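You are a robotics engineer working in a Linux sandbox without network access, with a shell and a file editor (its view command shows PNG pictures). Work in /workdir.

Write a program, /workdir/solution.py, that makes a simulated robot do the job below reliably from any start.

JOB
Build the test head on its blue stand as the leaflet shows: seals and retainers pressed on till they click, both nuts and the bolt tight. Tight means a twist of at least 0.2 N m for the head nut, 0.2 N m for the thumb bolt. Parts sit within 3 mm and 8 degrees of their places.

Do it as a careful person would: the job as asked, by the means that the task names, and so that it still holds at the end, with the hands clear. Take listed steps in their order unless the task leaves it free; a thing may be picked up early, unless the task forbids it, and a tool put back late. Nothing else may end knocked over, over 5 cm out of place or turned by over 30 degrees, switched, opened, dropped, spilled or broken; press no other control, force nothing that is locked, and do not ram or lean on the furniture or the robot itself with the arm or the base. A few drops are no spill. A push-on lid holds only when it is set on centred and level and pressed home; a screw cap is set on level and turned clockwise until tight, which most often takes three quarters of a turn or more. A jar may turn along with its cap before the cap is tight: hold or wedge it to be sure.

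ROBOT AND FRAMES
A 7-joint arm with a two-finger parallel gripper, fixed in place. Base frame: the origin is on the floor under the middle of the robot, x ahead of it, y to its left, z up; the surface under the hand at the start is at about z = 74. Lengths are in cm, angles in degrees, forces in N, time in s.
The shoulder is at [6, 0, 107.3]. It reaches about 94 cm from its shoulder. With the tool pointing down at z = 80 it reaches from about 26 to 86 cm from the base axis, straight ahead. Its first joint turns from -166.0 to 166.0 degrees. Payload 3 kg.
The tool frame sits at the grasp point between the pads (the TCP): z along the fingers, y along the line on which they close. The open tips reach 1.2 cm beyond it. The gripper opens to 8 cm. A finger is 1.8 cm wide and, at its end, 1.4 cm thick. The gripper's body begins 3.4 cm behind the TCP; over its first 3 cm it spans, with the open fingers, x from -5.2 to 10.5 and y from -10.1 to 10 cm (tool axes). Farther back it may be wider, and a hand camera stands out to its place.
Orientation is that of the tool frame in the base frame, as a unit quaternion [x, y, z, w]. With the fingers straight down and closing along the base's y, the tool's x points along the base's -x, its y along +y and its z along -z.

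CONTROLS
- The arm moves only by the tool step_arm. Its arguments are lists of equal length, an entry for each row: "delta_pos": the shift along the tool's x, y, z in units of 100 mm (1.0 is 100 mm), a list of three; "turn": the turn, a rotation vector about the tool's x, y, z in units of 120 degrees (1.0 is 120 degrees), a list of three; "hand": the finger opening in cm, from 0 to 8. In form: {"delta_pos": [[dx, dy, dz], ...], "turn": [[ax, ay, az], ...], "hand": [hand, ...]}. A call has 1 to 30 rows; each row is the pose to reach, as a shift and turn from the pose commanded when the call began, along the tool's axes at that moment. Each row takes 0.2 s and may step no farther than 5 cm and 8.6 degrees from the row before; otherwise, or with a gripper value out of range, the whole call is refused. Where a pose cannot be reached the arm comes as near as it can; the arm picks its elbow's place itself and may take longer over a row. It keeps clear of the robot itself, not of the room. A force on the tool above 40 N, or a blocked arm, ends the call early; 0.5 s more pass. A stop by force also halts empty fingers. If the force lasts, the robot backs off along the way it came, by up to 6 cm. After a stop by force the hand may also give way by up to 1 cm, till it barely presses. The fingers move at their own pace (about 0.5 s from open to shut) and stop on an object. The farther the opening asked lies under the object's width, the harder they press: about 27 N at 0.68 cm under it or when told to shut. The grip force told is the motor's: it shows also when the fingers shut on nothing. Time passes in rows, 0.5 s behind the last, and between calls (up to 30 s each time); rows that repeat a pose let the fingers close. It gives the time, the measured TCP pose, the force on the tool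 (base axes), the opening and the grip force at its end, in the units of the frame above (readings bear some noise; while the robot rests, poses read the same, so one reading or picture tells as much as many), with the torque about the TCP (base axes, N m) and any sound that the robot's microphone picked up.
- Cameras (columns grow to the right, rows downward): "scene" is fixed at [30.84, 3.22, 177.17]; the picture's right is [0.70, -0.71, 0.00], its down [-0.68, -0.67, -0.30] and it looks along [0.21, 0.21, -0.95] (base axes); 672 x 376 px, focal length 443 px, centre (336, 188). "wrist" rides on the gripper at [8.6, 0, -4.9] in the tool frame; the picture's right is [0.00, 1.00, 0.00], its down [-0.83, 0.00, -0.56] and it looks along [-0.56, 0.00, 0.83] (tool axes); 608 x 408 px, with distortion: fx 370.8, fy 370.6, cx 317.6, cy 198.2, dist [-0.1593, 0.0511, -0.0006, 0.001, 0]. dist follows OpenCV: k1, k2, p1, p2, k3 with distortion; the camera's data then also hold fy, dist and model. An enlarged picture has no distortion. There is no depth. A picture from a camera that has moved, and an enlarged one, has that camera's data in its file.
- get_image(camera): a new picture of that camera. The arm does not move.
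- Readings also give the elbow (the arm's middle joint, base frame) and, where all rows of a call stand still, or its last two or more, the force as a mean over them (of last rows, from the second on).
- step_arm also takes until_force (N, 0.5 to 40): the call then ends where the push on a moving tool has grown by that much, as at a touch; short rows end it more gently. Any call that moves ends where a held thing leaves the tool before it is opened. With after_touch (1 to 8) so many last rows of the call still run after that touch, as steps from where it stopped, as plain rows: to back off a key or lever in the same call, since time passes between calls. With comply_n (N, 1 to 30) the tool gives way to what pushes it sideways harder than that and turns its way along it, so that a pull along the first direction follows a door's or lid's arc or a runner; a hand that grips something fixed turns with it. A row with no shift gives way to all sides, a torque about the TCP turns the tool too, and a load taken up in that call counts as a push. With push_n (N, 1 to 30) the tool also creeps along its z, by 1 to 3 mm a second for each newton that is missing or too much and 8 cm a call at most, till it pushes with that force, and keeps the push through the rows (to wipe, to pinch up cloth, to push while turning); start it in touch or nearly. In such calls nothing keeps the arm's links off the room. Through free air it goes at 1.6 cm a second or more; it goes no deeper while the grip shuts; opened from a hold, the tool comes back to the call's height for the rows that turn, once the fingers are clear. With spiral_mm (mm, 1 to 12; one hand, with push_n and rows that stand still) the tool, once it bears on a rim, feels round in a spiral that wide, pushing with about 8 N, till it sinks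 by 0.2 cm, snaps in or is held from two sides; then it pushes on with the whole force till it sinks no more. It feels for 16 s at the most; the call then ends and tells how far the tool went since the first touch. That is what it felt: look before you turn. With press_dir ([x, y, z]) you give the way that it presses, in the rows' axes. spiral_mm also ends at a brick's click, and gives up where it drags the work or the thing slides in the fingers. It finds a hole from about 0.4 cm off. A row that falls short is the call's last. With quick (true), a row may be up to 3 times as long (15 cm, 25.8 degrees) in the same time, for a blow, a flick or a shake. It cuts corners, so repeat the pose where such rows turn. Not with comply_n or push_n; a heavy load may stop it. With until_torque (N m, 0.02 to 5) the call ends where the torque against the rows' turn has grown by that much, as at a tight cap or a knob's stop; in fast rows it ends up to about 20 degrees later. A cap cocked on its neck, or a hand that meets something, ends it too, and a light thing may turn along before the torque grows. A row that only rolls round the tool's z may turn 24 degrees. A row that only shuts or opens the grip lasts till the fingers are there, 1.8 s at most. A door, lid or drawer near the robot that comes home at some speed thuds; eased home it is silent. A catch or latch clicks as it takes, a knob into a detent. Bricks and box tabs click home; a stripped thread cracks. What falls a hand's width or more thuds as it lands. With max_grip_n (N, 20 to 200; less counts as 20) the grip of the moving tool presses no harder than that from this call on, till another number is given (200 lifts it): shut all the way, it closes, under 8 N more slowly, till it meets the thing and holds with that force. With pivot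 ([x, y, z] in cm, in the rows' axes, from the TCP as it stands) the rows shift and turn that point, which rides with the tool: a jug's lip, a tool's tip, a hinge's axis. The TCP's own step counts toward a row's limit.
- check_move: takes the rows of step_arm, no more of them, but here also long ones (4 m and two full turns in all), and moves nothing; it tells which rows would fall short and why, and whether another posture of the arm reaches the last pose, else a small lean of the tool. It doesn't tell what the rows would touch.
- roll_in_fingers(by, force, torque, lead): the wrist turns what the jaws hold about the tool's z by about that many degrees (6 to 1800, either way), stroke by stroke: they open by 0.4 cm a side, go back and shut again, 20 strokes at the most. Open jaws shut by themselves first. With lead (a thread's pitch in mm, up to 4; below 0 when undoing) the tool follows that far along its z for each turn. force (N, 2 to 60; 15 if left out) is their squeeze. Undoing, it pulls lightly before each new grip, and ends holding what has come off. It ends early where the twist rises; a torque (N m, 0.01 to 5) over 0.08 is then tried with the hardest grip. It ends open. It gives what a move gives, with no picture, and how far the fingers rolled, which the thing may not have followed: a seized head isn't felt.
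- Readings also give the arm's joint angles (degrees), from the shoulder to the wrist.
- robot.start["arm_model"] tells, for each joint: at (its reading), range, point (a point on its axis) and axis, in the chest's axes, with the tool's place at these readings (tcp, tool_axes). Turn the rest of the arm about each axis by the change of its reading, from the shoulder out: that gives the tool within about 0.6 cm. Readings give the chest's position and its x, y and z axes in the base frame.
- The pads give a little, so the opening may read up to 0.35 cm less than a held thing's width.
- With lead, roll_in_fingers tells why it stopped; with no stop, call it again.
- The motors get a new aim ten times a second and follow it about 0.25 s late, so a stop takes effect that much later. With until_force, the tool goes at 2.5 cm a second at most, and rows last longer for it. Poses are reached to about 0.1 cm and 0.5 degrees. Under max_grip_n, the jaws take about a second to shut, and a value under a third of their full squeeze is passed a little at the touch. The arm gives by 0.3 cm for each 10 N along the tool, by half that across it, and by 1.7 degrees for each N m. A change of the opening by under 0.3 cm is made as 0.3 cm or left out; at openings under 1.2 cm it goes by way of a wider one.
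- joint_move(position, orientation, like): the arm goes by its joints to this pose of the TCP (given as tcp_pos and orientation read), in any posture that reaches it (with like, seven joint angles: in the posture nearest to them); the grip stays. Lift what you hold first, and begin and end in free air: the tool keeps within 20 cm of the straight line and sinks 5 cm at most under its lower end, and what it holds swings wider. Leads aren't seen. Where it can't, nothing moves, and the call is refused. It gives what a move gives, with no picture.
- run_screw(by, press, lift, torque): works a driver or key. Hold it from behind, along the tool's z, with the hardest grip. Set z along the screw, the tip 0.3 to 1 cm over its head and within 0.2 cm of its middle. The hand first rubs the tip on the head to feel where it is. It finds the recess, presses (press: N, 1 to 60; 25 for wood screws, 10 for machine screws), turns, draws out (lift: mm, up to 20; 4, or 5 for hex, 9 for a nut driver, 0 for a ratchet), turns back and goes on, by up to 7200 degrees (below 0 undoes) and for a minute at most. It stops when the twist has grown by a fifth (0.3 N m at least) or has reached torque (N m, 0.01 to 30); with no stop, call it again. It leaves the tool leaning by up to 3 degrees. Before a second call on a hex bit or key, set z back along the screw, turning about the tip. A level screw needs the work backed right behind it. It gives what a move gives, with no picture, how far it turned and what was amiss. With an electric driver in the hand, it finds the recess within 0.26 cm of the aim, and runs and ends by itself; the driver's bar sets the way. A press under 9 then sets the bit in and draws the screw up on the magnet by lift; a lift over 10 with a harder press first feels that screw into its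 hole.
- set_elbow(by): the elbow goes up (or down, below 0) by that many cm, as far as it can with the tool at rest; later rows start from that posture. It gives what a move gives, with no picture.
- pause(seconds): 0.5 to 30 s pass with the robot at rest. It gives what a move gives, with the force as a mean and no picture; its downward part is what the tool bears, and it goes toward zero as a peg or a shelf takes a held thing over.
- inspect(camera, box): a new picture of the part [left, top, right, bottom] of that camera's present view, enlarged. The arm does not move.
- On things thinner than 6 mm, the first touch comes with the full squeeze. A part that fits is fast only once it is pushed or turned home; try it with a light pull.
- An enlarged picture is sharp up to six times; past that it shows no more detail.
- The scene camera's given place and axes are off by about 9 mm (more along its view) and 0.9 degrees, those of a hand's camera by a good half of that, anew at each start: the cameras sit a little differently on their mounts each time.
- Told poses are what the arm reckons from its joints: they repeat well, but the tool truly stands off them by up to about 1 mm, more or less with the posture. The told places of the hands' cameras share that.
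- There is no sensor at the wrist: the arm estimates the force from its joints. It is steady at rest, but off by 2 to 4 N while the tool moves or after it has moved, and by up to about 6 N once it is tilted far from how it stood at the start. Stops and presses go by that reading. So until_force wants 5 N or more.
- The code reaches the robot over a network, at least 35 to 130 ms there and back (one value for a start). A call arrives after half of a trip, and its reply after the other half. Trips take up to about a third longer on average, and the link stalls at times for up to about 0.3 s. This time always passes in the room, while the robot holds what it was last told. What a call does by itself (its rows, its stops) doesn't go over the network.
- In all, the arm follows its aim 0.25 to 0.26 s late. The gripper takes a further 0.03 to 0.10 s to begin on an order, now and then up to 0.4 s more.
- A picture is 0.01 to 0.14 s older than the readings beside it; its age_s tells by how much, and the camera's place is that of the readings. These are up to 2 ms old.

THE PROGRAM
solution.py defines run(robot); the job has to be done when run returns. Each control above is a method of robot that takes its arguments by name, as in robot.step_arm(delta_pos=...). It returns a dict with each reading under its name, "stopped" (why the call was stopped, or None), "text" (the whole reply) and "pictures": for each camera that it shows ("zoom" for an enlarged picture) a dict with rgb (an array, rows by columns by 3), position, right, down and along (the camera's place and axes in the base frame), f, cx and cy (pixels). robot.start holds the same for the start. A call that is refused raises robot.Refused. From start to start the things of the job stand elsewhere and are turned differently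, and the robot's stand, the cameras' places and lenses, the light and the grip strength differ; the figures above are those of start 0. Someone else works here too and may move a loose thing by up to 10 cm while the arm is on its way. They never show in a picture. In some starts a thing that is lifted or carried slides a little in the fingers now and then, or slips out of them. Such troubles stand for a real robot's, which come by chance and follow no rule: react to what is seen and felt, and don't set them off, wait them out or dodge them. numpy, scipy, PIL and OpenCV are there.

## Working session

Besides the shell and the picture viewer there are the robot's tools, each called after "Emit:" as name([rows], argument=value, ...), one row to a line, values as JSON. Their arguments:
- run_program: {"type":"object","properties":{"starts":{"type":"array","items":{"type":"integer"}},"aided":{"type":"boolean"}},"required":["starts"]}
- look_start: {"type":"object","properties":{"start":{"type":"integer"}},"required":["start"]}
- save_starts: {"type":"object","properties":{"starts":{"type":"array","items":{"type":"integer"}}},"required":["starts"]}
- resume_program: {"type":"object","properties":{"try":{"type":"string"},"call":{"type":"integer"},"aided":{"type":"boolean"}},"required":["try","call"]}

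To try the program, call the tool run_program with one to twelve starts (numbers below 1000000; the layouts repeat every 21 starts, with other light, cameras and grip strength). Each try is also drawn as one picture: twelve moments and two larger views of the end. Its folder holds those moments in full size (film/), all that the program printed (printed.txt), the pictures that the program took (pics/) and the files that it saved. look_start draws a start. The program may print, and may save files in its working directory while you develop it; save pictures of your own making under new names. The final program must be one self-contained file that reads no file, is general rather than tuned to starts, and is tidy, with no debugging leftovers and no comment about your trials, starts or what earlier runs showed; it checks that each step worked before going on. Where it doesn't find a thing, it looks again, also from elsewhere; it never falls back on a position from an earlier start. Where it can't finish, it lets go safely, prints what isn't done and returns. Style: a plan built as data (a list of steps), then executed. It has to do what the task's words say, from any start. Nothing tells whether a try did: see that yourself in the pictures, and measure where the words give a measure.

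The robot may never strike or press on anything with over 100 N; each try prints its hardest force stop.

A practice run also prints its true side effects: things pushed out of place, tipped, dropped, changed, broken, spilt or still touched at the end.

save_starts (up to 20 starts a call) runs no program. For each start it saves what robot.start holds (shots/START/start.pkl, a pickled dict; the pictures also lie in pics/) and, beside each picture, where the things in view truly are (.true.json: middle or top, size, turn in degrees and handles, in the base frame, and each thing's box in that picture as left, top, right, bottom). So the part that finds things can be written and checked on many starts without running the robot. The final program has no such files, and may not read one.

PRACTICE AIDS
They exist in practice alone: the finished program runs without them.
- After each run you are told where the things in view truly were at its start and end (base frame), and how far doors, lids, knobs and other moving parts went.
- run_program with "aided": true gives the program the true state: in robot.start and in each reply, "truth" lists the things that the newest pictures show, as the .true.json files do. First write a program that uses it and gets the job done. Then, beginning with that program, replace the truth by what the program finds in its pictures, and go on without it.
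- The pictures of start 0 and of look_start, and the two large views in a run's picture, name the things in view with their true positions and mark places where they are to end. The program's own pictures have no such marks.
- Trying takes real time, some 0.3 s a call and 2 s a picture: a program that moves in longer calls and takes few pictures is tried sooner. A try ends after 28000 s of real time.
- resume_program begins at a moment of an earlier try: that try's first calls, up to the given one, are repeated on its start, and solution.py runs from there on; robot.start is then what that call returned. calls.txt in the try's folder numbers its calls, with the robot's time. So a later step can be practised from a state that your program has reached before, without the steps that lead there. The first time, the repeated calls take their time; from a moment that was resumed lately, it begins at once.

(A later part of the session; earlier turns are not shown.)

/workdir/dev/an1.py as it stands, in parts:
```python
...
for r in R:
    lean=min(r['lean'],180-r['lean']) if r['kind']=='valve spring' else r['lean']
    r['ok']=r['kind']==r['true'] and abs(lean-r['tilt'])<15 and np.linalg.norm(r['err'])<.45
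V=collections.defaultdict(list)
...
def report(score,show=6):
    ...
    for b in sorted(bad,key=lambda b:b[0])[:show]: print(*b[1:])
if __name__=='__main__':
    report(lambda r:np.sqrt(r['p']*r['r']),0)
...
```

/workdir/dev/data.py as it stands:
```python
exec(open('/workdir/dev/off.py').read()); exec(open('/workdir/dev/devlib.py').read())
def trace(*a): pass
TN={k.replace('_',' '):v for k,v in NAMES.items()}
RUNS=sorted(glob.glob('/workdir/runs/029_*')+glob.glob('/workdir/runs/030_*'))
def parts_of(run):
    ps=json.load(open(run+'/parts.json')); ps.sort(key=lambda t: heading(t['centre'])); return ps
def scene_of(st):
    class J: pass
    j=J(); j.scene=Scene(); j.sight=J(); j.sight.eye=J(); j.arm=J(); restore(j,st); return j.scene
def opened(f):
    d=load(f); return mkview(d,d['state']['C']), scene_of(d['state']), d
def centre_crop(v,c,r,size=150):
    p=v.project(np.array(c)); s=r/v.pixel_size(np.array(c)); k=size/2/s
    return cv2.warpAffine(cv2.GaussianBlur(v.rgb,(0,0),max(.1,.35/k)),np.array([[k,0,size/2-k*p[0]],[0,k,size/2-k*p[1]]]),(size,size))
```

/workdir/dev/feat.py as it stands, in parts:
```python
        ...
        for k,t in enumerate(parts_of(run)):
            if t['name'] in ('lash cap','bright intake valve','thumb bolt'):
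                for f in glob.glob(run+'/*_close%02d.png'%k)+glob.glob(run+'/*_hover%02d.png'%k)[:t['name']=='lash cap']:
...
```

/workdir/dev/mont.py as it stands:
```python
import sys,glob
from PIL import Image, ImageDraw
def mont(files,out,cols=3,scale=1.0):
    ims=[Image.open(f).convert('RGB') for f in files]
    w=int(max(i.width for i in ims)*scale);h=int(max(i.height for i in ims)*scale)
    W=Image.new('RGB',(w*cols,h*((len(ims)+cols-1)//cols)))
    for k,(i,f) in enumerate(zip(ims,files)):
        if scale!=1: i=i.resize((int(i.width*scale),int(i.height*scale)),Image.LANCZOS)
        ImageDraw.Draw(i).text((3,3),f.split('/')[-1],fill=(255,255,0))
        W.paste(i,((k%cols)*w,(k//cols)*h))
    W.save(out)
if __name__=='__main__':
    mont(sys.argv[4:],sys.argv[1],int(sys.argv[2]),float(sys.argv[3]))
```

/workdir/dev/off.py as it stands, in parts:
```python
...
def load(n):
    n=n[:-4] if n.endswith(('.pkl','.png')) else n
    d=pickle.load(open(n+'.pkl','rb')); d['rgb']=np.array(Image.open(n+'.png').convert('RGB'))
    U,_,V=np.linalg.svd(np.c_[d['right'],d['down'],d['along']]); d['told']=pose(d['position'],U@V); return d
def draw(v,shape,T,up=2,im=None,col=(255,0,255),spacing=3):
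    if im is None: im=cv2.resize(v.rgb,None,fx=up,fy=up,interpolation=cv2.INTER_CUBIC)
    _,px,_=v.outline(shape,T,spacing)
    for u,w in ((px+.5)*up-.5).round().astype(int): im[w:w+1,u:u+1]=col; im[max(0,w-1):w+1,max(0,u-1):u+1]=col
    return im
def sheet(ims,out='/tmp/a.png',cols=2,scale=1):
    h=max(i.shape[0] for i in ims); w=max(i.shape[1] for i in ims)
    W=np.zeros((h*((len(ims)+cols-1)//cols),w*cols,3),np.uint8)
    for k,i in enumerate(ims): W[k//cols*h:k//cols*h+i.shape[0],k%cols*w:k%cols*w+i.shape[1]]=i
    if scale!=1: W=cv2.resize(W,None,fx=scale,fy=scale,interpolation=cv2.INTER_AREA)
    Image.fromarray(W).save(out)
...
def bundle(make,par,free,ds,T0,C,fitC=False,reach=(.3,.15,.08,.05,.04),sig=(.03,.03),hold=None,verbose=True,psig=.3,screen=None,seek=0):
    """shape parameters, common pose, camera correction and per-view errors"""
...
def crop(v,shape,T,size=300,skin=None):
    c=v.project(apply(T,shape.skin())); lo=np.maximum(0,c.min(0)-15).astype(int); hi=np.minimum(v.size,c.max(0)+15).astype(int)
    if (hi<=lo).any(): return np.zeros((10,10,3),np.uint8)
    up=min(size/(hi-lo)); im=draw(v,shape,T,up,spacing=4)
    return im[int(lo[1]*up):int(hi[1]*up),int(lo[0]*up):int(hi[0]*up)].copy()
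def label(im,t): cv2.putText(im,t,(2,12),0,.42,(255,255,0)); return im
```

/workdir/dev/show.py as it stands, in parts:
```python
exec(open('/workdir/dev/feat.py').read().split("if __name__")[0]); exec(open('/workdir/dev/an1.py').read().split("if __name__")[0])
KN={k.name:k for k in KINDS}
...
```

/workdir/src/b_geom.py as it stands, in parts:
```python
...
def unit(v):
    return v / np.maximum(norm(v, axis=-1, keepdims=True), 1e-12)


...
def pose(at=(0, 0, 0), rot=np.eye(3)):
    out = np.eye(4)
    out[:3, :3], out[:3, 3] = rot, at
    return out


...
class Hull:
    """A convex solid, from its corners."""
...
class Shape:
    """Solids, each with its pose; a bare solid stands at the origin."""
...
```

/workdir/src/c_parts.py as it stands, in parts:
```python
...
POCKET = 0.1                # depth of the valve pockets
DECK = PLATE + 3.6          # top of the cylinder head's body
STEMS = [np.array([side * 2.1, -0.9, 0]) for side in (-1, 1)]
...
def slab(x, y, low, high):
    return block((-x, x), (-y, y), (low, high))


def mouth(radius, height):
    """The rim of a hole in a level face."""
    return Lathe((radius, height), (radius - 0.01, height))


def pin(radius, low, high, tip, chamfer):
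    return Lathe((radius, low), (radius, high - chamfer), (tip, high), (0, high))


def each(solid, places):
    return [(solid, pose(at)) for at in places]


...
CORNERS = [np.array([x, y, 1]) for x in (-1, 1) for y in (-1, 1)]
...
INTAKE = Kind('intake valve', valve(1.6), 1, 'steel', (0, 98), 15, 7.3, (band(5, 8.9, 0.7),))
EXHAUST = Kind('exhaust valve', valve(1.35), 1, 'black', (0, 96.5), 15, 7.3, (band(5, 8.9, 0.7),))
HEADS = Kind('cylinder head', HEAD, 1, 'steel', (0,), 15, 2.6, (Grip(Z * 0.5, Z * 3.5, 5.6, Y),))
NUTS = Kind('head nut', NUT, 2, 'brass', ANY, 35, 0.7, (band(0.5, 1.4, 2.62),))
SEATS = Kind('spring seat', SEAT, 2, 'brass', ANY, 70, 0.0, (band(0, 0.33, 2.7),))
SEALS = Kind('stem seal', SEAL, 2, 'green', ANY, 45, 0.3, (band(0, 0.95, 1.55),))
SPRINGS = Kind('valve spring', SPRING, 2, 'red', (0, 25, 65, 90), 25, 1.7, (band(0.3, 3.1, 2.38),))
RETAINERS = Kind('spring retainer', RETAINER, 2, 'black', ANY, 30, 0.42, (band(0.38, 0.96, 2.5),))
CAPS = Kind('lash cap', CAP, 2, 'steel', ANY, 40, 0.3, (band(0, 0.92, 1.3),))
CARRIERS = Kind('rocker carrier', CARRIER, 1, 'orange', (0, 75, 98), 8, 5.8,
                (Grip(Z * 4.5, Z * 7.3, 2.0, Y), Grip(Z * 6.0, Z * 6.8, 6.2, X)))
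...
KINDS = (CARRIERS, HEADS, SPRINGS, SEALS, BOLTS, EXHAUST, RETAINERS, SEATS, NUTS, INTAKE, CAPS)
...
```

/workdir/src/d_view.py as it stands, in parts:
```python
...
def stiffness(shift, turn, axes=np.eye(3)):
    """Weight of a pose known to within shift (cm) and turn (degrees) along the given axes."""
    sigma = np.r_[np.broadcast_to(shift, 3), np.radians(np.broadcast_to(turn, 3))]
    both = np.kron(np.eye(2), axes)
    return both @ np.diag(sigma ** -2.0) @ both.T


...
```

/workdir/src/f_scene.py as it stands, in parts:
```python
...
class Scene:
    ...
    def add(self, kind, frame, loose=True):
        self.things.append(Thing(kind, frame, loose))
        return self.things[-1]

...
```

View /tmp/a.png

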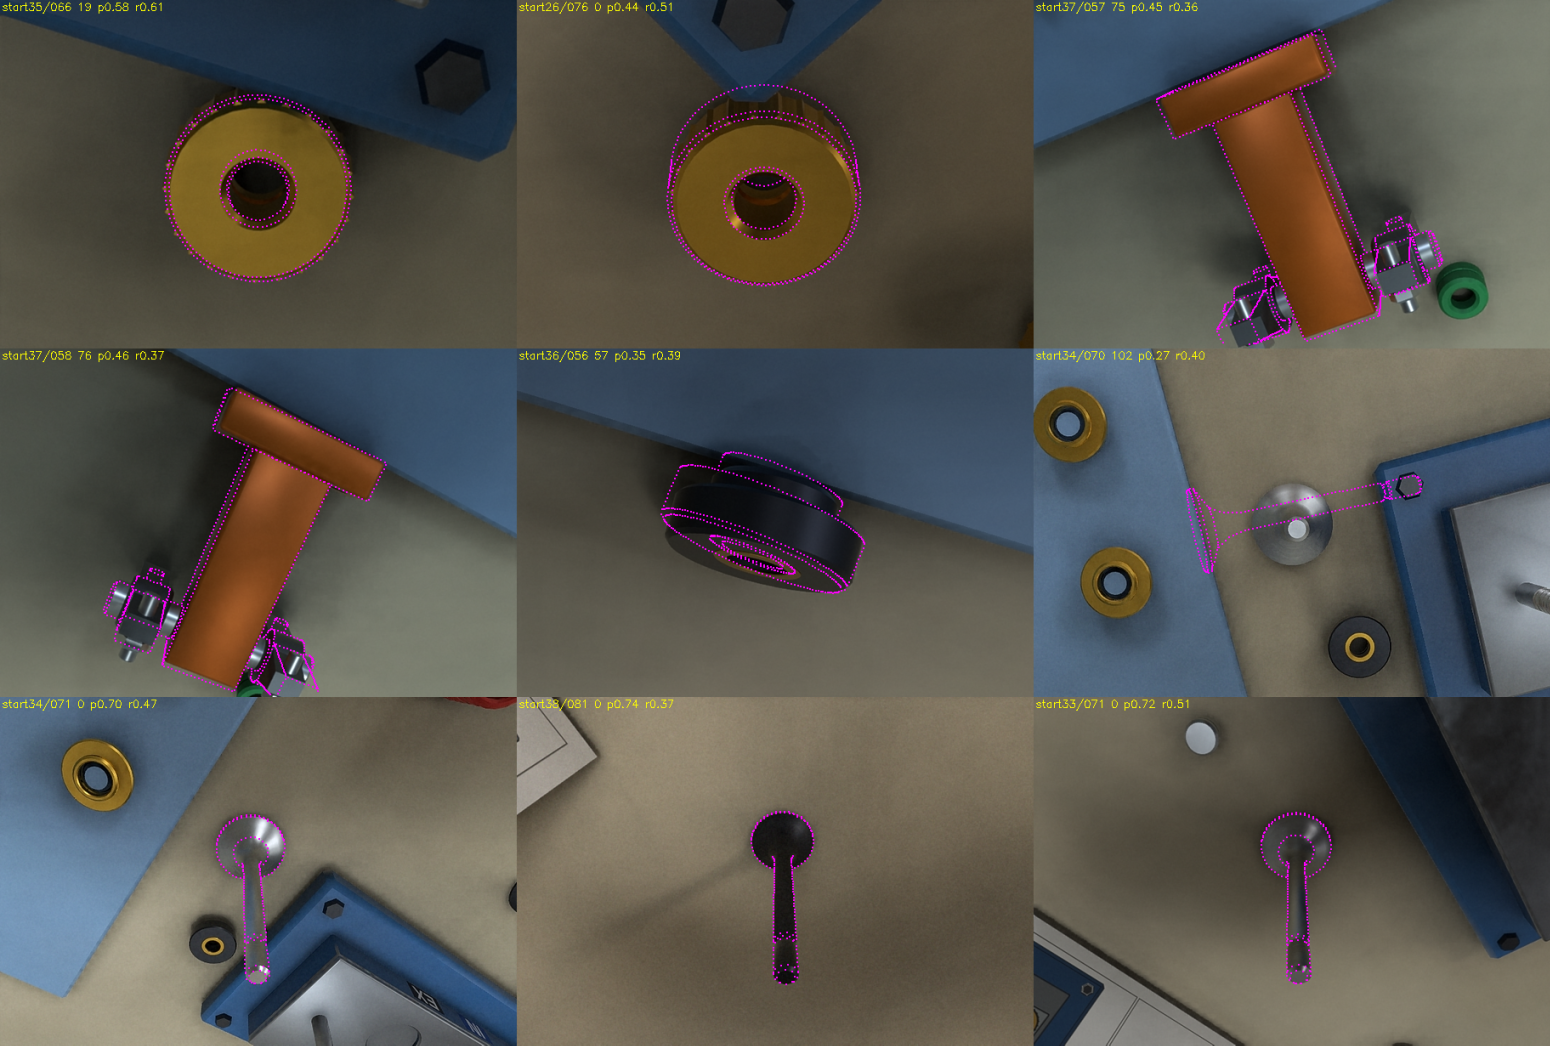

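```bash
cd /workdir; python3 - <<'E'
exec(open('dev/an1.py').read().split("if __name__")[0])
for f in list(V):
    if 'start40' in f or not any(r['ok'] for r in V[f]): del V[f]
COL={'stem seal':'g','valve spring':'r','rocker carrier':'o','head nut':'b','spring seat':'b','exhaust valve':'k','spring retainer':'k','thumb bolt':'s','lash cap':'s','intake valve':'s','cylinder head':'s'}
def col(r):
    w,y=r['col']; c=COL[r['kind']]; li=np.nan_to_num(r['li'])
    seen='g' if w<-.45 else 'r' if w>.55 and y<.15 else 'b' if y>.25 and y>w else 'o' if w>.25 else 'n'
    if c=='o': return 1. if r['true']=='rocker carrier' else 0
    if c in 'grb': return float(seen==c)
    if seen!='n': return 0.
    if r['kind']=='exhaust valve': return 1. if li<-.6 else .5
    if r['kind'] in('intake valve','lash cap'): return 1. if li>-.6 else .5
    if r['kind']=='spring retainer': return 1. if li<-.2 else .5
    return 1.
def odd(r): return 1. if r['lean']<3 or r['kind']=='thumb bolt' else .93
for a,b,c,d in ((.5,.5,.5,.5),(.5,.5,.25,.5),(.7,.3,.3,.7),(.6,.4,.3,1)):
    print(a,b,c,d); report(lambda r:r['p']**a*r['r']**b*r['inn']**c*(1-np.nan_to_num(r['out']))**d*col(r)*odd(r),5)
E
```

```text
0.5 0.5 0.5 0.5
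stem seal            59 true [0.42 0.59 0.78] wrong [0.54 0.62 0.65] margin [0.01 0.12 0.23] 0
spring retainer      55 true [0.52 0.61 0.76] wrong [0.44 0.53 0.58] margin [0.18 0.22 0.32] 0
valve spring         56 true [0.3  0.37 0.61] wrong [0.35 0.46 0.47] margin [0.04 0.12 0.24] 0
spring seat          60 true [0.64 0.71 0.76] wrong [0.48 0.66 0.67] margin [0.08 0.1  0.24] 0
lash cap             57 true [0.33 0.45 0.64] wrong [0.47 0.54 0.57] margin [-0.01  0.06  0.15] 1
rocker carrier       27 true [0.36 0.43 0.55] wrong [0.16 0.22 0.23] margin [0.22 0.27 0.37] 0
exhaust valve        30 true [0.43 0.44 0.57] wrong [0.39 0.49 0.55] margin [0.07 0.09 0.18] 0
head nut             57 true [0.5  0.59 0.7 ] wrong [0.38 0.51 0.59] margin [0.14 0.21 0.3 ] 0
intake valve         27 true [0.3  0.34 0.42] wrong [0.25 0.41 0.5 ] margin [-0.07  0.03  0.15] 1
cylinder head        28 true [0.5  0.54 0.64] wrong [0.18 0.24 0.28] margin [0.31 0.32 0.45] 0
thumb bolt           8 true [0.34 0.36 0.41] wrong [0.27 0.3  0.3 ] margin [0.07 0.08 0.16] 0
30_start34/071_hover10.png intake valve 0 0.43 ('spring retainer', '119', '0.50', array([ 2.56,  3.89, -3.17]))
30_start36/040_close00.png lash cap 180 0.45 ('lash cap', '0', '0.46', array([ 0.05, -0.03,  0.03]))
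30_start34/046_close02.png stem seal 180 0.62 ('stem seal', '0', '0.60', array([-0.03, -0.02,  0.04]))
29_start21/046_close02.png stem seal 180 0.67 ('stem seal', '0', '0.65', array([-0.07, -0.12,  0.03]))
30_start25/049_close03.png lash cap 90 0.33 ('lash cap', '44', '0.31', array([-0.29, -0.02,  0.23]))
0.5 0.5 0.25 0.5
stem seal            59 true [0.42 0.59 0.78] wrong [0.54 0.62 0.65] margin [0.01 0.11 0.23] 0
spring retainer      55 true [0.58 0.62 0.77] wrong [0.46 0.53 0.59] margin [0.18 0.23 0.32] 0
valve spring         56 true [0.31 0.38 0.61] wrong [0.36 0.46 0.48] margin [0.03 0.12 0.23] 0
spring seat          60 true [0.65 0.71 0.76] wrong [0.48 0.66 0.67] margin [0.08 0.1  0.24] 0
lash cap             57 true [0.37 0.47 0.69] wrong [0.5  0.56 0.6 ] margin [-0.01  0.09  0.18] 1
rocker carrier       27 true [0.37 0.44 0.56] wrong [0.17 0.23 0.23] margin [0.23 0.27 0.37] 0
exhaust valve        30 true [0.45 0.47 0.59] wrong [0.4  0.49 0.56] margin [0.08 0.08 0.18] 0
head nut             57 true [0.5  0.59 0.7 ] wrong [0.39 0.51 0.59] margin [0.14 0.21 0.3 ] 0
intake valve         27 true [0.37 0.42 0.48] wrong [0.3  0.47 0.52] margin [-0.06  0.03  0.16] 1
cylinder head        28 true [0.51 0.55 0.65] wrong [0.21 0.27 0.31] margin [0.28 0.32 0.43] 0
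thumb bolt           8 true [0.37 0.38 0.45] wrong [0.3  0.34 0.35] margin [0.04 0.07 0.13] 0
30_start34/071_hover10.png intake valve 0 0.47 ('spring retainer', '119', '0.52', array([ 2.56,  3.89, -3.17]))
30_start36/040_close00.png lash cap 180 0.46 ('lash cap', '0', '0.47', array([ 0.05, -0.03,  0.03]))
30_start34/046_close02.png stem seal 180 0.62 ('stem seal', '0', '0.60', array([-0.03, -0.02,  0.04]))
29_start21/046_close02.png stem seal 180 0.67 ('stem seal', '0', '0.65', array([-0.07, -0.12,  0.03]))
30_start25/049_close03.png lash cap 90 0.37 ('lash cap', '44', '0.35', array([-0.29, -0.02,  0.23]))
0.7 0.3 0.3 0.7
stem seal            59 true [0.39 0.56 0.75] wrong [0.49 0.56 0.66] margin [-0.02  0.12  0.27] 2
spring retainer      55 true [0.57 0.65 0.8 ] wrong [0.43 0.53 0.58] margin [0.19 0.24 0.36] 0
valve spring         56 true [0.22 0.35 0.58] wrong [0.36 0.43 0.46] margin [-0.01  0.11  0.22] 1
spring seat          60 true [0.65 0.69 0.76] wrong [0.52 0.72 0.73] margin [-0.    0.03  0.19] 1
lash cap             57 true [0.34 0.46 0.68] wrong [0.49 0.55 0.58] margin [-0.03  0.06  0.17] 1
rocker carrier       27 true [0.37 0.48 0.58] wrong [0.15 0.21 0.22] margin [0.25 0.31 0.41] 0
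exhaust valve        30 true [0.52 0.53 0.64] wrong [0.38 0.48 0.54] margin [0.12 0.16 0.26] 0
head nut             57 true [0.53 0.6  0.69] wrong [0.36 0.48 0.56] margin [0.19 0.25 0.31] 0
intake valve         27 true [0.38 0.42 0.49] wrong [0.26 0.43 0.47] margin [-0.    0.08  0.2 ] 1
cylinder head        28 true [0.54 0.56 0.65] wrong [0.16 0.22 0.25] margin [0.36 0.38 0.49] 0
thumb bolt           8 true [0.38 0.39 0.5 ] wrong [0.28 0.32 0.32] margin [0.08 0.11 0.21] 0
30_start36/040_close00.png lash cap 180 0.45 ('lash cap', '0', '0.48', array([ 0.05, -0.03,  0.03]))
29_start21/046_close02.png stem seal 180 0.64 ('stem seal', '0', '0.66', array([-0.07, -0.12,  0.03]))
30_start34/046_close02.png stem seal 180 0.58 ('stem seal', '0', '0.60', array([-0.03, -0.02,  0.04]))
29_start23/063_close08.png valve spring 0 0.22 ('valve spring', '17', '0.23', array([-0.34, -0.32,  0.31]))
30_start34/071_hover10.png intake valve 0 0.47 ('spring retainer', '119', '0.47', array([ 2.56,  3.89, -3.17]))
0.6 0.4 0.3 1
stem seal            59 true [0.31 0.53 0.73] wrong [0.49 0.57 0.62] margin [-0.    0.1   0.24] 2
spring retainer      55 true [0.57 0.62 0.78] wrong [0.43 0.53 0.58] margin [0.18 0.23 0.34] 0
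valve spring         56 true [0.15 0.31 0.54] wrong [0.33 0.42 0.44] margin [-0.03  0.1   0.2 ] 1
spring seat          60 true [0.64 0.67 0.76] wrong [0.49 0.69 0.7 ] margin [0.04 0.07 0.19] 0
lash cap             57 true [0.35 0.46 0.68] wrong [0.49 0.55 0.57] margin [-0.02  0.07  0.18] 1
rocker carrier       27 true [0.29 0.42 0.54] wrong [0.13 0.19 0.2 ] margin [0.19 0.29 0.4 ] 0
exhaust valve        30 true [0.46 0.48 0.61] wrong [0.37 0.48 0.55] margin [0.1  0.14 0.24] 0
head nut             57 true [0.46 0.54 0.66] wrong [0.36 0.46 0.55] margin [0.15 0.23 0.29] 0
intake valve         27 true [0.33 0.41 0.48] wrong [0.25 0.42 0.49] margin [-0.07  0.07  0.2 ] 1
cylinder head        28 true [0.52 0.56 0.64] wrong [0.13 0.19 0.21] margin [0.37 0.41 0.51] 0
thumb bolt           8 true [0.33 0.34 0.47] wrong [0.26 0.3  0.31] margin [0.05 0.08 0.2 ] 0
30_start34/071_hover10.png intake valve 0 0.42 ('spring retainer', '119', '0.49', array([ 2.56,  3.89, -3.17]))
29_start23/063_close08.png valve spring 0 0.15 ('valve spring', '17', '0.18', array([-0.34, -0.32,  0.31]))
30_start36/040_close00.png lash cap 180 0.45 ('lash cap', '0', '0.47', array([ 0.05, -0.03,  0.03]))
30_start34/046_close02.png stem seal 180 0.57 ('stem seal', '0', '0.57', array([-0.03, -0.02,  0.04]))
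29_start21/046_close02.png stem seal 180 0.62 ('stem seal', '0', '0.62', array([-0.07, -0.12,  0.03]))
```

```bash
cd /workdir; cat > dev/show.py <<'E'
exec(open('/workdir/dev/feat.py').read().split("if __name__")[0]); exec(open('/workdir/dev/an1.py').read().split("if __name__")[0])
KN={k.name:k for k in KINDS}
ims=[]
for key in sys.argv[1:]:
    f=[f for f in V if key in f][0]; v,sc,d=opened(f); rs=[r for r in V[f] if r['ok']]
    r=max(rs,key=lambda r:r['p']*r['r']); ims.append(label(crop(v,KN[r['kind']].shape,r['pose'],380),'%s %.0f p%.2f r%.2f'%(key,r['lean'],r['p'],r['r'])))
sheet(ims,cols=4)
E
python3 dev/show.py start36/040 start36/041 start25/049 start25/050 start34/046 start34/047 start21/046 start21/047
```

```text
(no output)
```

View /tmp/a.png

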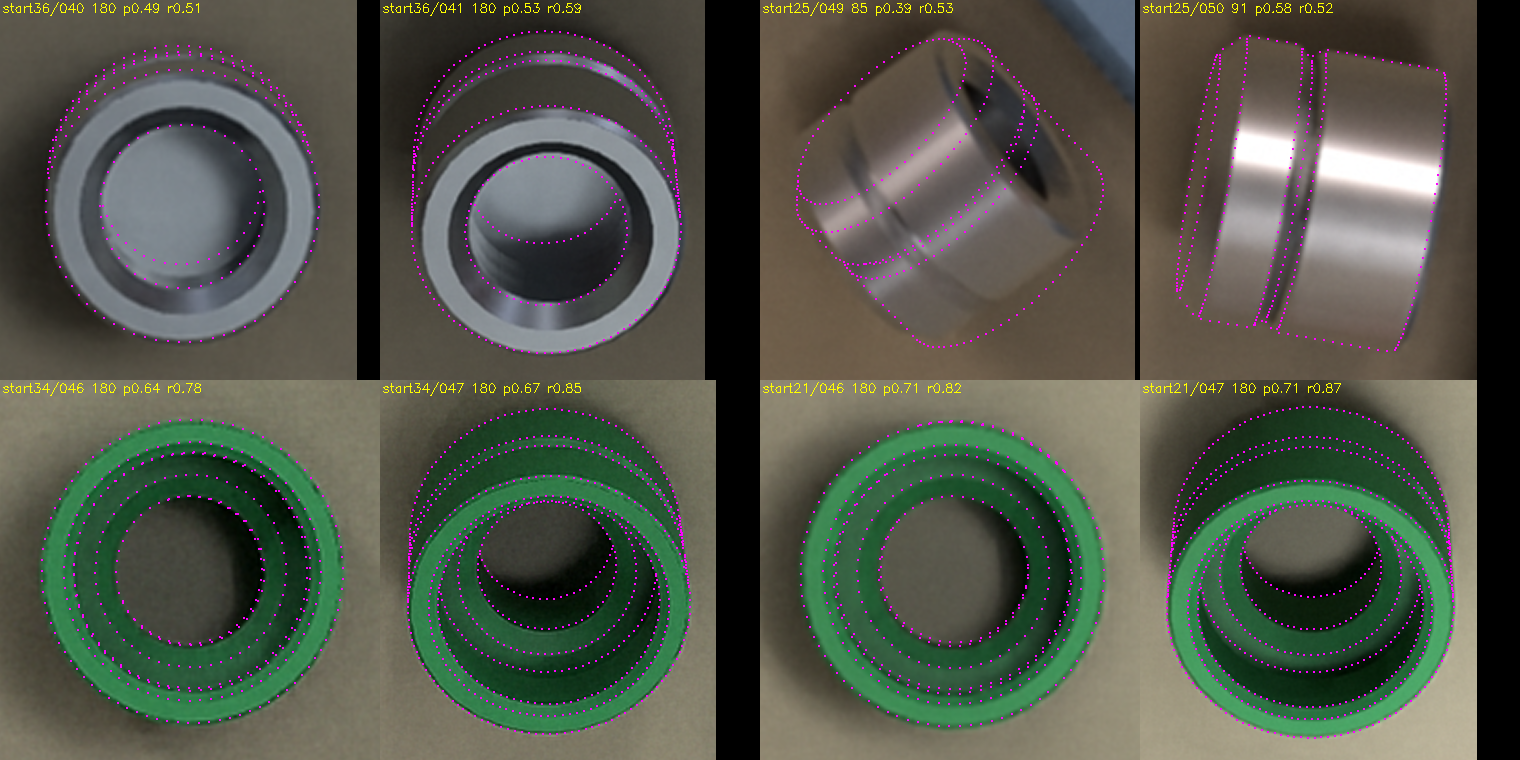

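```bash
cd /workdir; export OMP_NUM_THREADS=1 OPENBLAS_NUM_THREADS=1; cat > dev/m7.py <<'E'
exec(open('/workdir/dev/data.py').read())
def make(p):
    return Shape(
    Hull([sign * corner for sign in CORNERS for corner in
          ((p['bx'], p['by']-.28, 0), (p['bx']-.28, p['by'], 0), (p['bx'], p['by']-.28, p['bz']-.28), (p['bx']-.28, p['by'], p['bz']-.28), (p['bx']-.28, p['by']-.28, p['bz']))]),
    slab(p['px'], p['py'], p['bz'], p['pz']),
    *each(pin(0.395, p['pz'], p['sz'], 0.3, 0.1), [np.array([s*p['sx'],0,0]) for s in (-1,1)]),
    *each(pin(0.46, p['bz'], p['hz'], 0.46, 0.01), [sign * (9.45, 4.73, 0) for sign in CORNERS]),
    (mouth(p['r0'], p['mz']), pose((-p['mx'],p['my'],0))), (mouth(p['r1'], p['mz']), pose((p['mx'],p['my'],0))))
par=dict(bx=10.55,by=5.83,bz=1.35,px=8.53,py=3.59,pz=3.37,sz=7.18,sx=6.6,hz=1.63,r0=1.76,r1=1.51,mz=3.42,mx=2.1,my=-.9)
out=[]
for run in RUNS[:10]:
    st=load(sorted(glob.glob(run+'/*_wide.png'))[0])['state']; sc=scene_of(st)
    ds=[load(f) for f in sorted(glob.glob(run+'/*_setup.png'))]; ds=[d for d in ds if d['box'][2]-d['box'][0]<600]
    p,T,C,_=bundle(make,par,list(par),ds,sc.stand.pose,st['C'],fitC=True,reach=(.2,.12,.08),sig=(.04,.05),hold=stiffness((1,1,.01),(.01,.01,5)),verbose=False)
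    out.append(list(p.values()))
out=np.array(out)
for k,m,s in zip(par,np.median(out,0),out.std(0)): print(k,par[k],'%.3f %.3f'%(m,s))
E
python3 dev/m7.py; python3 dev/mont.py /tmp/a.png 2 1.2 runs/030_start34/003_setup.png runs/030_start34/007_setup.png
```

```text
bx 10.55 10.590 0.018
by 5.83 5.845 0.010
bz 1.35 1.360 0.111
px 8.53 8.535 0.016
py 3.59 3.598 0.009
pz 3.37 3.375 0.110
sz 7.18 7.214 0.111
sx 6.6 6.658 0.012
hz 1.63 1.627 0.101
r0 1.76 1.759 0.003
r1 1.51 1.504 0.002
mz 3.42 3.384 0.107
mx 2.1 2.122 0.004
my -0.9 -0.906 0.003
```

View /tmp/a.png

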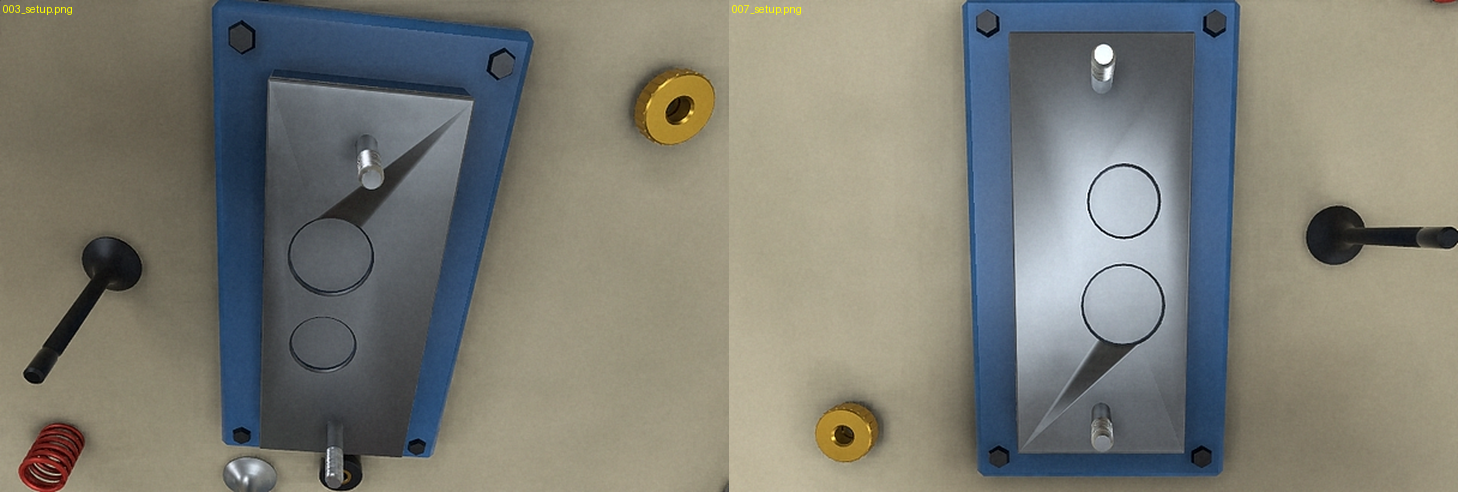

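```bash
cd /workdir; export OMP_NUM_THREADS=1 OPENBLAS_NUM_THREADS=1; python3 - <<'E'
exec(open('dev/data.py').read()); exec(open('dev/an1.py').read().split("if __name__")[0])
rows=collections.defaultdict(list); per=collections.defaultdict(list)
for f,rs in V.items():
    ok=[r for r in rs if r['ok'] and r['tilt']==0 and r['lean']<1]
    if not ok: continue
    r=max(ok,key=lambda r:r['p']*r['r']); d=pickle.load(open(f[:-4]+'.pkl','rb'))
    eye=np.array(d['position']); way=r['pose'][:3,3]-eye; h=unit(way[:2]); tan=norm(way[:2])/-way[2]
    right=np.array(d['right'])[:2]; down=np.array([right[1],-right[0]])
    x=(tan,r['err'][:2]@h,r['err'][:2]@right,r['pose'][2,3]-74)
    if 'hover' in f: rows[r['true']].append(x); per[f.split('/')[-2]].append(x)
    elif tan<.3: rows['close'].append(x)
for k,x in list(rows.items())+list(per.items()): x=np.array(x); print('%-18s'%k,len(x),np.median(x,0),x.std(0))
E
```

```text
close              191 [ 0.02 -0.07 -0.03  0.02] [0.08 0.06 0.08 0.58]
stem seal          26 [ 0.46 -0.12 -0.01  0.01] [0.01 0.06 0.07 0.37]
valve spring       24 [ 0.46 -0.14 -0.03  0.02] [0.01 0.08 0.07 0.26]
spring seat        32 [ 0.51 -0.06 -0.03  1.49] [0.   0.06 0.07 0.01]
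lash cap           27 [ 0.46 -0.08 -0.01  0.01] [0.01 0.07 0.07 0.25]
rocker carrier     13 [ 0.46 -0.09 -0.    0.  ] [0.03 0.08 0.09 0.38]
exhaust valve      16 [ 0.46 -0.08 -0.05 -0.  ] [0.   0.07 0.05 0.01]
head nut           30 [ 0.46 -0.06 -0.01  0.02] [0.   0.08 0.05 0.01]
intake valve       14 [ 0.46 -0.06 -0.05  0.  ] [0.   0.08 0.06 0.01]
cylinder head      14 [ 0.46 -0.09 -0.02 -0.01] [0.   0.07 0.06 0.01]
spring retainer    24 [ 0.47 -0.07 -0.01  0.01] [0.01 0.05 0.07 0.36]
029_start21        13 [ 0.46 -0.2  -0.01  0.02] [0.02 0.03 0.04 0.56]
029_start22        15 [ 0.46 -0.09 -0.08  0.01] [0.01 0.04 0.03 0.53]
029_start23        14 [ 0.47 -0.12 -0.05  0.01] [0.01 0.03 0.05 0.55]
029_start24        15 [ 0.46 -0.07  0.03  0.01] [0.02 0.05 0.03 0.52]
030_start25        14 [ 0.47 -0.    0.04  0.01] [0.01 0.03 0.04 0.52]
030_start26        13 [ 0.46 -0.2  -0.12  0.02] [0.02 0.07 0.05 0.56]
030_start27        14 [ 0.47 -0.12  0.04  0.02] [0.02 0.04 0.02 0.55]
030_start28        15 [ 0.46 -0.03 -0.01  0.01] [0.01 0.04 0.04 0.52]
030_start31        14 [ 0.47 -0.    0.05  0.02] [0.02 0.04 0.03 0.55]
030_start33        14 [ 0.46 -0.06  0.02  0.02] [0.02 0.03 0.03 0.55]
030_start34        15 [ 0.46 -0.08 -0.03  0.01] [0.02 0.05 0.04 0.52]
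030_start35        13 [ 0.47 -0.09 -0.01  0.02] [0.02 0.03 0.04 0.56]
030_start36        14 [ 0.47 -0.11 -0.06  0.02] [0.02 0.05 0.04 0.54]
030_start37        11 [ 0.46  0.   -0.07  0.02] [0.02 0.02 0.05 0.58]
030_start38        14 [ 0.46 -0.16 -0.15  0.01] [0.02 0.04 0.04 0.53]
030_start40        12 [ 0.47 -0.03 -0.02  0.01] [0.02 0.04 0.03 0.56]
```

```bash
cd /workdir; grep -h -E "stands|down|base|held" runs/015_start9/log.txt runs/023_start9/log.txt runs/025_start9/log.txt | cut -c1-170; python3 - <<'E'
import pickle,glob
seen=set()
for f in sorted(glob.glob('/workdir/runs/02[5-8]_start9/*.pkl')):
    for t in pickle.load(open(f,'rb'))['truth'] or []:
        if 'centre' in t and abs(t['centre'][0]-t.get('x',0))<1e9 and t['foot_top_z'][0]>77 and t['tilt']<3:
            k=(t['name'],tuple(t['foot_top_z']),t['centre'][2],t['size'][2])
            seen.add(k)
import collections
by=collections.defaultdict(list)
for k in seen: by[k[0]].append(k[1:])
for k,v in by.items(): print(k,sorted(v)[:3])
E
```

```text
[89 108 065] base 0.73 [-0.    0.02  0.1 ] [ 0.   -0.    0.01]
[90 108 066] held intake valve 0.66 [-0.05 -0.04  0.04] [-0.29  0.02  0.  ]
[92 111 066] down [-0.05 -0.   -0.15] [-0.5  1.1  3.3]
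[95 114 067] stands 0.70 [ 0.05 -0.01 -0.11] lean 0.1 [('bright intake valve', [77.3, 86.3], 0)]
[103 126 069] base 0.75 [-0.03  0.02  0.06] [0.03 0.01 0.04]
[104 126 070] held exhaust valve 0.80 [-0.05 -0.07  0.05] [-0.12  0.13  0.  ]
[106 129 070] down [-0.04 -0.05 -0.13] [0.3 1.3 1.2]
[109 132 071] stands 0.75 [ 0.04  0.   -0.16] lean 0.2 [('black exhaust valve', [77.3, 86.3], 0)]
[119 146 073] base 0.73 [0.02 0.02 0.01] [ 0.01 -0.03 -0.02]
[120 146 074] held cylinder head 0.68 [-0.3  -0.04  0.01] [ 0.24 -0.74 -0.14]
[125 155 075] down [-0.07  0.04  4.98] [-0.9  1.1 -2.5]
[127 160 076] down [ 0.01 -0.04  1.19] [-0.4  0.7 -2.9]
[131 162 078] stands 0.67 [0.12 0.03 0.15] lean 0.6 [('cylinder head', [77.6, 82.3], 0)]
[207 442 001] base 0.69 [-0.1   0.04 -0.03] [ 0.01 -0.08  0.04]
[208 442 002] held spring seat 0.60 [ 0.02 -0.08  0.02] [ 0.15 -0.31  0.  ]
[210 448 002] down [-0.02  0.01  0.83] [ 1.4 -0.1  0.7]
[214 450 004] stands 0.75 [0.04 0.04 0.04] lean 0.2 [('spring seat', [81.2, 81.9], 0), ('spring seat', [75.5, 76.2], 0)]
[222 462 006] base 0.66 [-0.07  0.06 -0.04] [-0.05 -0.14  0.03]
[223 462 007] held spring seat 0.61 [ 0.01 -0.03  0.  ] [-0.02 -0.33  0.  ]
[225 468 007] down [-0.03  0.02  0.81] [-0.5  1.1  1.3]
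[229 471 009] stands 0.76 [0.02 0.03 0.04] lean 0.2 [('spring seat', [81.2, 81.9], 0), ('spring seat', [81.2, 81.9], 0)]
[238 483 011] base 0.71 [-0.1   0.02 -0.03] [ 0.01 -0.09  0.04]
[239 483 012] held stem seal 0.61 [-0.03 -0.07  0.07] [ 0.02 -0.18  0.  ]
[241 489 012] down [-0.08  0.02  0.06] [ 0.5  6.7 -4.2]
[251 503 014] stands 0.64 [0.01 0.03 0.11] lean 0.1 [('stem seal', [81.9, 83.0], 0)]
[238 483 001] base 0.70 [-0.09  0.03 -0.02] [-0.01 -0.11  0.05]
[239 483 002] held stem seal 0.60 [-0.02 -0.01  0.04] [-0.02 -0.16 -0.  ]
[241 489 002] down [-0.03 -0.03  0.17] [0.1 0.8 1.1]
[251 502 004] stands 0.65 [-0.02 -0.02  0.11] lean 0.1 [('stem seal', [81.9, 83.0], 0)]
[261 518 006] base 0.72 [-0.09  0.06 -0.05] [-0.01 -0.09  0.03]
[262 518 007] held valve spring 0.49 [ 0.02  0.   -0.  ] [-0.12  0.3   0.  ]
[264 524 007] down [0.01 0.06 0.18] [-0.1  0.3  1.9]
[268 527 009] stands 0.58 [0.1  0.03 0.13] lean 0.1 [('valve spring', [81.6, 84.8], 0), ('valve spring', [74.0, 77.2], 0)]
[277 544 011] base 0.68 [-0.09  0.03  0.  ] [-0.04 -0.12  0.08]
[278 544 012] held valve spring 0.44 [-0.16 -0.02  0.04] [ 1.7  -5.46  0.52]
[280 551 012] down [ 0.   -0.    0.16] [0.7 0.6 1.9]
[284 553 014] stands 0.44 [ 0.24 -0.22  0.3 ] lean 3.6 [('valve spring', [81.6, 84.8], 0), ('valve spring', [81.6, 84.8], 0)]
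[293 566 016] base 0.71 [-0.09  0.04 -0.05] [ 0.01 -0.07  0.03]
[294 566 017] held spring retainer 0.55 [-0.1  -0.   -0.05] [-0.3  -0.59  0.  ]
[296 570 017] down [-0.02  0.05  0.24] [0.  1.  1.6]
[306 583 019] stands 0.75 [0.04 0.07 0.16] lean 0.1 [('spring retainer', [84.4, 85.5], 0)]
[314 597 021] base 0.70 [-0.07  0.07 -0.04] [-0.01 -0.14  0.03]
[315 597 022] held spring retainer 0.57 [ 0.01 -0.04  0.03] [-0.38 -0.4  -0.01]
[317 601 022] down [-0.01  0.07  0.22] [0.3 1.1 2.9]
[327 614 024] stands 0.77 [0.04 0.01 0.17] lean 0.3 [('spring retainer', [84.4, 85.5], 0), ('spring retainer', [84.4, 85.5], 0)]
[336 630 026] base 0.70 [-0.11  0.02 -0.08] [ 0.01 -0.13  0.05]
[337 630 027] held lash cap 0.73 [0.07 0.01 0.01] [-0.11  0.16  0.  ]
[339 633 027] down [-0.02  0.05  0.17] [0.  1.4 0.9]
[343 636 029] stands 0.78 [0.07 0.08 0.19] lean 0.3 [('lash cap', [74.0, 75.0], 0), ('lash cap', [85.7, 86.7], 0)]
[351 647 031] base 0.65 [-0.07  0.04 -0.03] [ 0.02 -0.17  0.04]
[352 647 032] held lash cap 0.71 [ 0.05  0.08 -0.01] [ 0.    0.29 -0.  ]
[354 649 032] down [0.04 0.07 0.54] [0.  1.3 0.9]
[358 652 034] stands 0.23 [0.06 0.25 0.2 ] lean 2.4 [('lash cap', [85.5, 87.0], 15), ('lash cap', [85.7, 86.7], 0)]
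[367 668 036] base 0.71 [-0.04  0.07  0.07] [-0.03 -0.02  0.01]
[368 668 037] held rocker carrier 0.68 [0.02 0.07 0.01] [-0.37 -0.08  0.28]
[370 672 037] down [0.   0.01 0.63] [-0.2  0.9 -1.5]
[374 674 039] stands 0.32 [-0.09 -0.06  0.68] lean 0.5 [('rocker carrier', [81.2, 88.6], 0)]
thumb bolt [((81.0, 90.9), 86.0, 9.9), ((81.1, 91.0), 86.0, 9.9), ((81.1, 91.0), 86.1, 9.9)]
bright intake valve [((77.3, 86.3), 81.8, 9.0)]
valve spring [((81.6, 84.8), 83.2, 3.2), ((87.3, 90.5), 88.9, 3.2), ((87.4, 90.6), 89.0, 3.2)]
rocker carrier [((81.2, 88.6), 84.9, 7.4), ((81.9, 89.3), 85.6, 7.4), ((83.3, 90.7), 87.0, 7.4)]
spring seat [((81.2, 81.9), 81.5, 0.7), ((81.2, 81.9), 81.6, 0.7)]
stem seal [((81.9, 83.0), 82.5, 1.0), ((82.1, 83.1), 82.6, 1.0), ((87.3, 88.4), 87.9, 1.0)]
spring retainer [((84.4, 85.5), 85.0, 1.0), ((84.6, 85.6), 85.1, 1.0), ((87.3, 88.4), 87.8, 1.0)]
head nut [((79.6, 81.1), 80.3, 1.5)]
lash cap [((85.7, 86.7), 86.2, 1.0), ((85.7, 86.8), 86.2, 1.0), ((86.1, 87.2), 86.6, 1.0)]
black exhaust valve [((77.3, 86.3), 81.8, 9.0)]
cylinder head [((77.6, 82.4), 80.0, 4.8)]
```

```bash
cd /workdir; export OMP_NUM_THREADS=1 OPENBLAS_NUM_THREADS=1; cat > dev/m7.py <<'E'
exec(open('/workdir/dev/data.py').read())
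def make(p):
    return Shape(
    Hull([sign * corner for sign in CORNERS for corner in
          ((p['bx'], p['by']-p['c'], p['b0']), (p['bx']-p['c'], p['by'], p['b0']), (p['bx'], p['by']-p['c'], p['bz']-p['c']), (p['bx']-p['c'], p['by'], p['bz']-p['c']), (p['bx']-p['c'], p['by']-p['c'], p['bz']))]),
    slab(p['px'], p['py'], p['bz'], p['pz']),
    *each(pin(0.395, 3.6, p['sz'], 0.3, 0.1), [np.array([s*p['sx'],0,0]) for s in (-1,1)]),
    *each(pin(0.46, p['bz'], p['hz'], 0.46, 0.01), [sign * (p['hx'], p['hy'], 0) for sign in CORNERS]),
    (mouth(p['r0'], 3.605), pose((-p['mx'],p['my'],0))), (mouth(p['r1'], 3.605), pose((p['mx'],p['my'],0))))
par=dict(bx=10.58,by=5.84,bz=1.58,b0=.1,c=.28,px=8.53,py=3.59,pz=3.58,sz=7.42,sx=6.62,hz=1.85,hx=9.45,hy=4.73,r0=1.76,r1=1.51,mx=2.1,my=-.9)
out=[]
for run in RUNS:
    st=load(sorted(glob.glob(run+'/*_wide.png'))[0])['state']; sc=scene_of(st)
    ds=[load(f) for f in sorted(glob.glob(run+'/*_setup.png'))]; ds=[d for d in ds if d['box'][2]-d['box'][0]<600]
    p,T,C,vs=bundle(make,par,[k for k in par if k!='pz'],ds,sc.stand.pose,st['C']@pose(-Z*.22),fitC=True,reach=(.2,.12,.08),sig=(.04,.05),hold=stiffness((1,1,.01),(.01,.01,5)),verbose=False)
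    out.append([*p.values(),*C[:3,3]])
out=np.array(out)
for k,m,s in zip([*par,'Cx','Cy','Cz'],np.median(out,0),out.std(0)): print(k,par.get(k),'%.3f %.3f'%(m,s))
p=dict(zip(par,np.median(out,0)))
sheet([draw(v,make(p),T,1.3) for v,T in vs[1:5:2]],cols=2)
E
python3 dev/m7.py
```

```text
bx 10.58 10.655 0.078
by 5.84 5.883 0.044
bz 1.58 1.562 0.017
b0 0.1 0.202 0.026
c 0.28 0.286 0.005
px 8.53 8.592 0.062
py 3.59 3.621 0.023
pz 3.58 3.580 0.000
sz 7.42 7.461 0.025
sx 6.62 6.697 0.046
hz 1.85 1.857 0.039
hx 9.45 9.516 0.063
hy 4.73 4.753 0.033
r0 1.76 1.770 0.012
r1 1.51 1.514 0.011
mx 2.1 2.134 0.015
my -0.9 -0.913 0.008
Cx None -0.274 0.429
Cy None 0.166 0.261
Cz None 0.032 0.495
```

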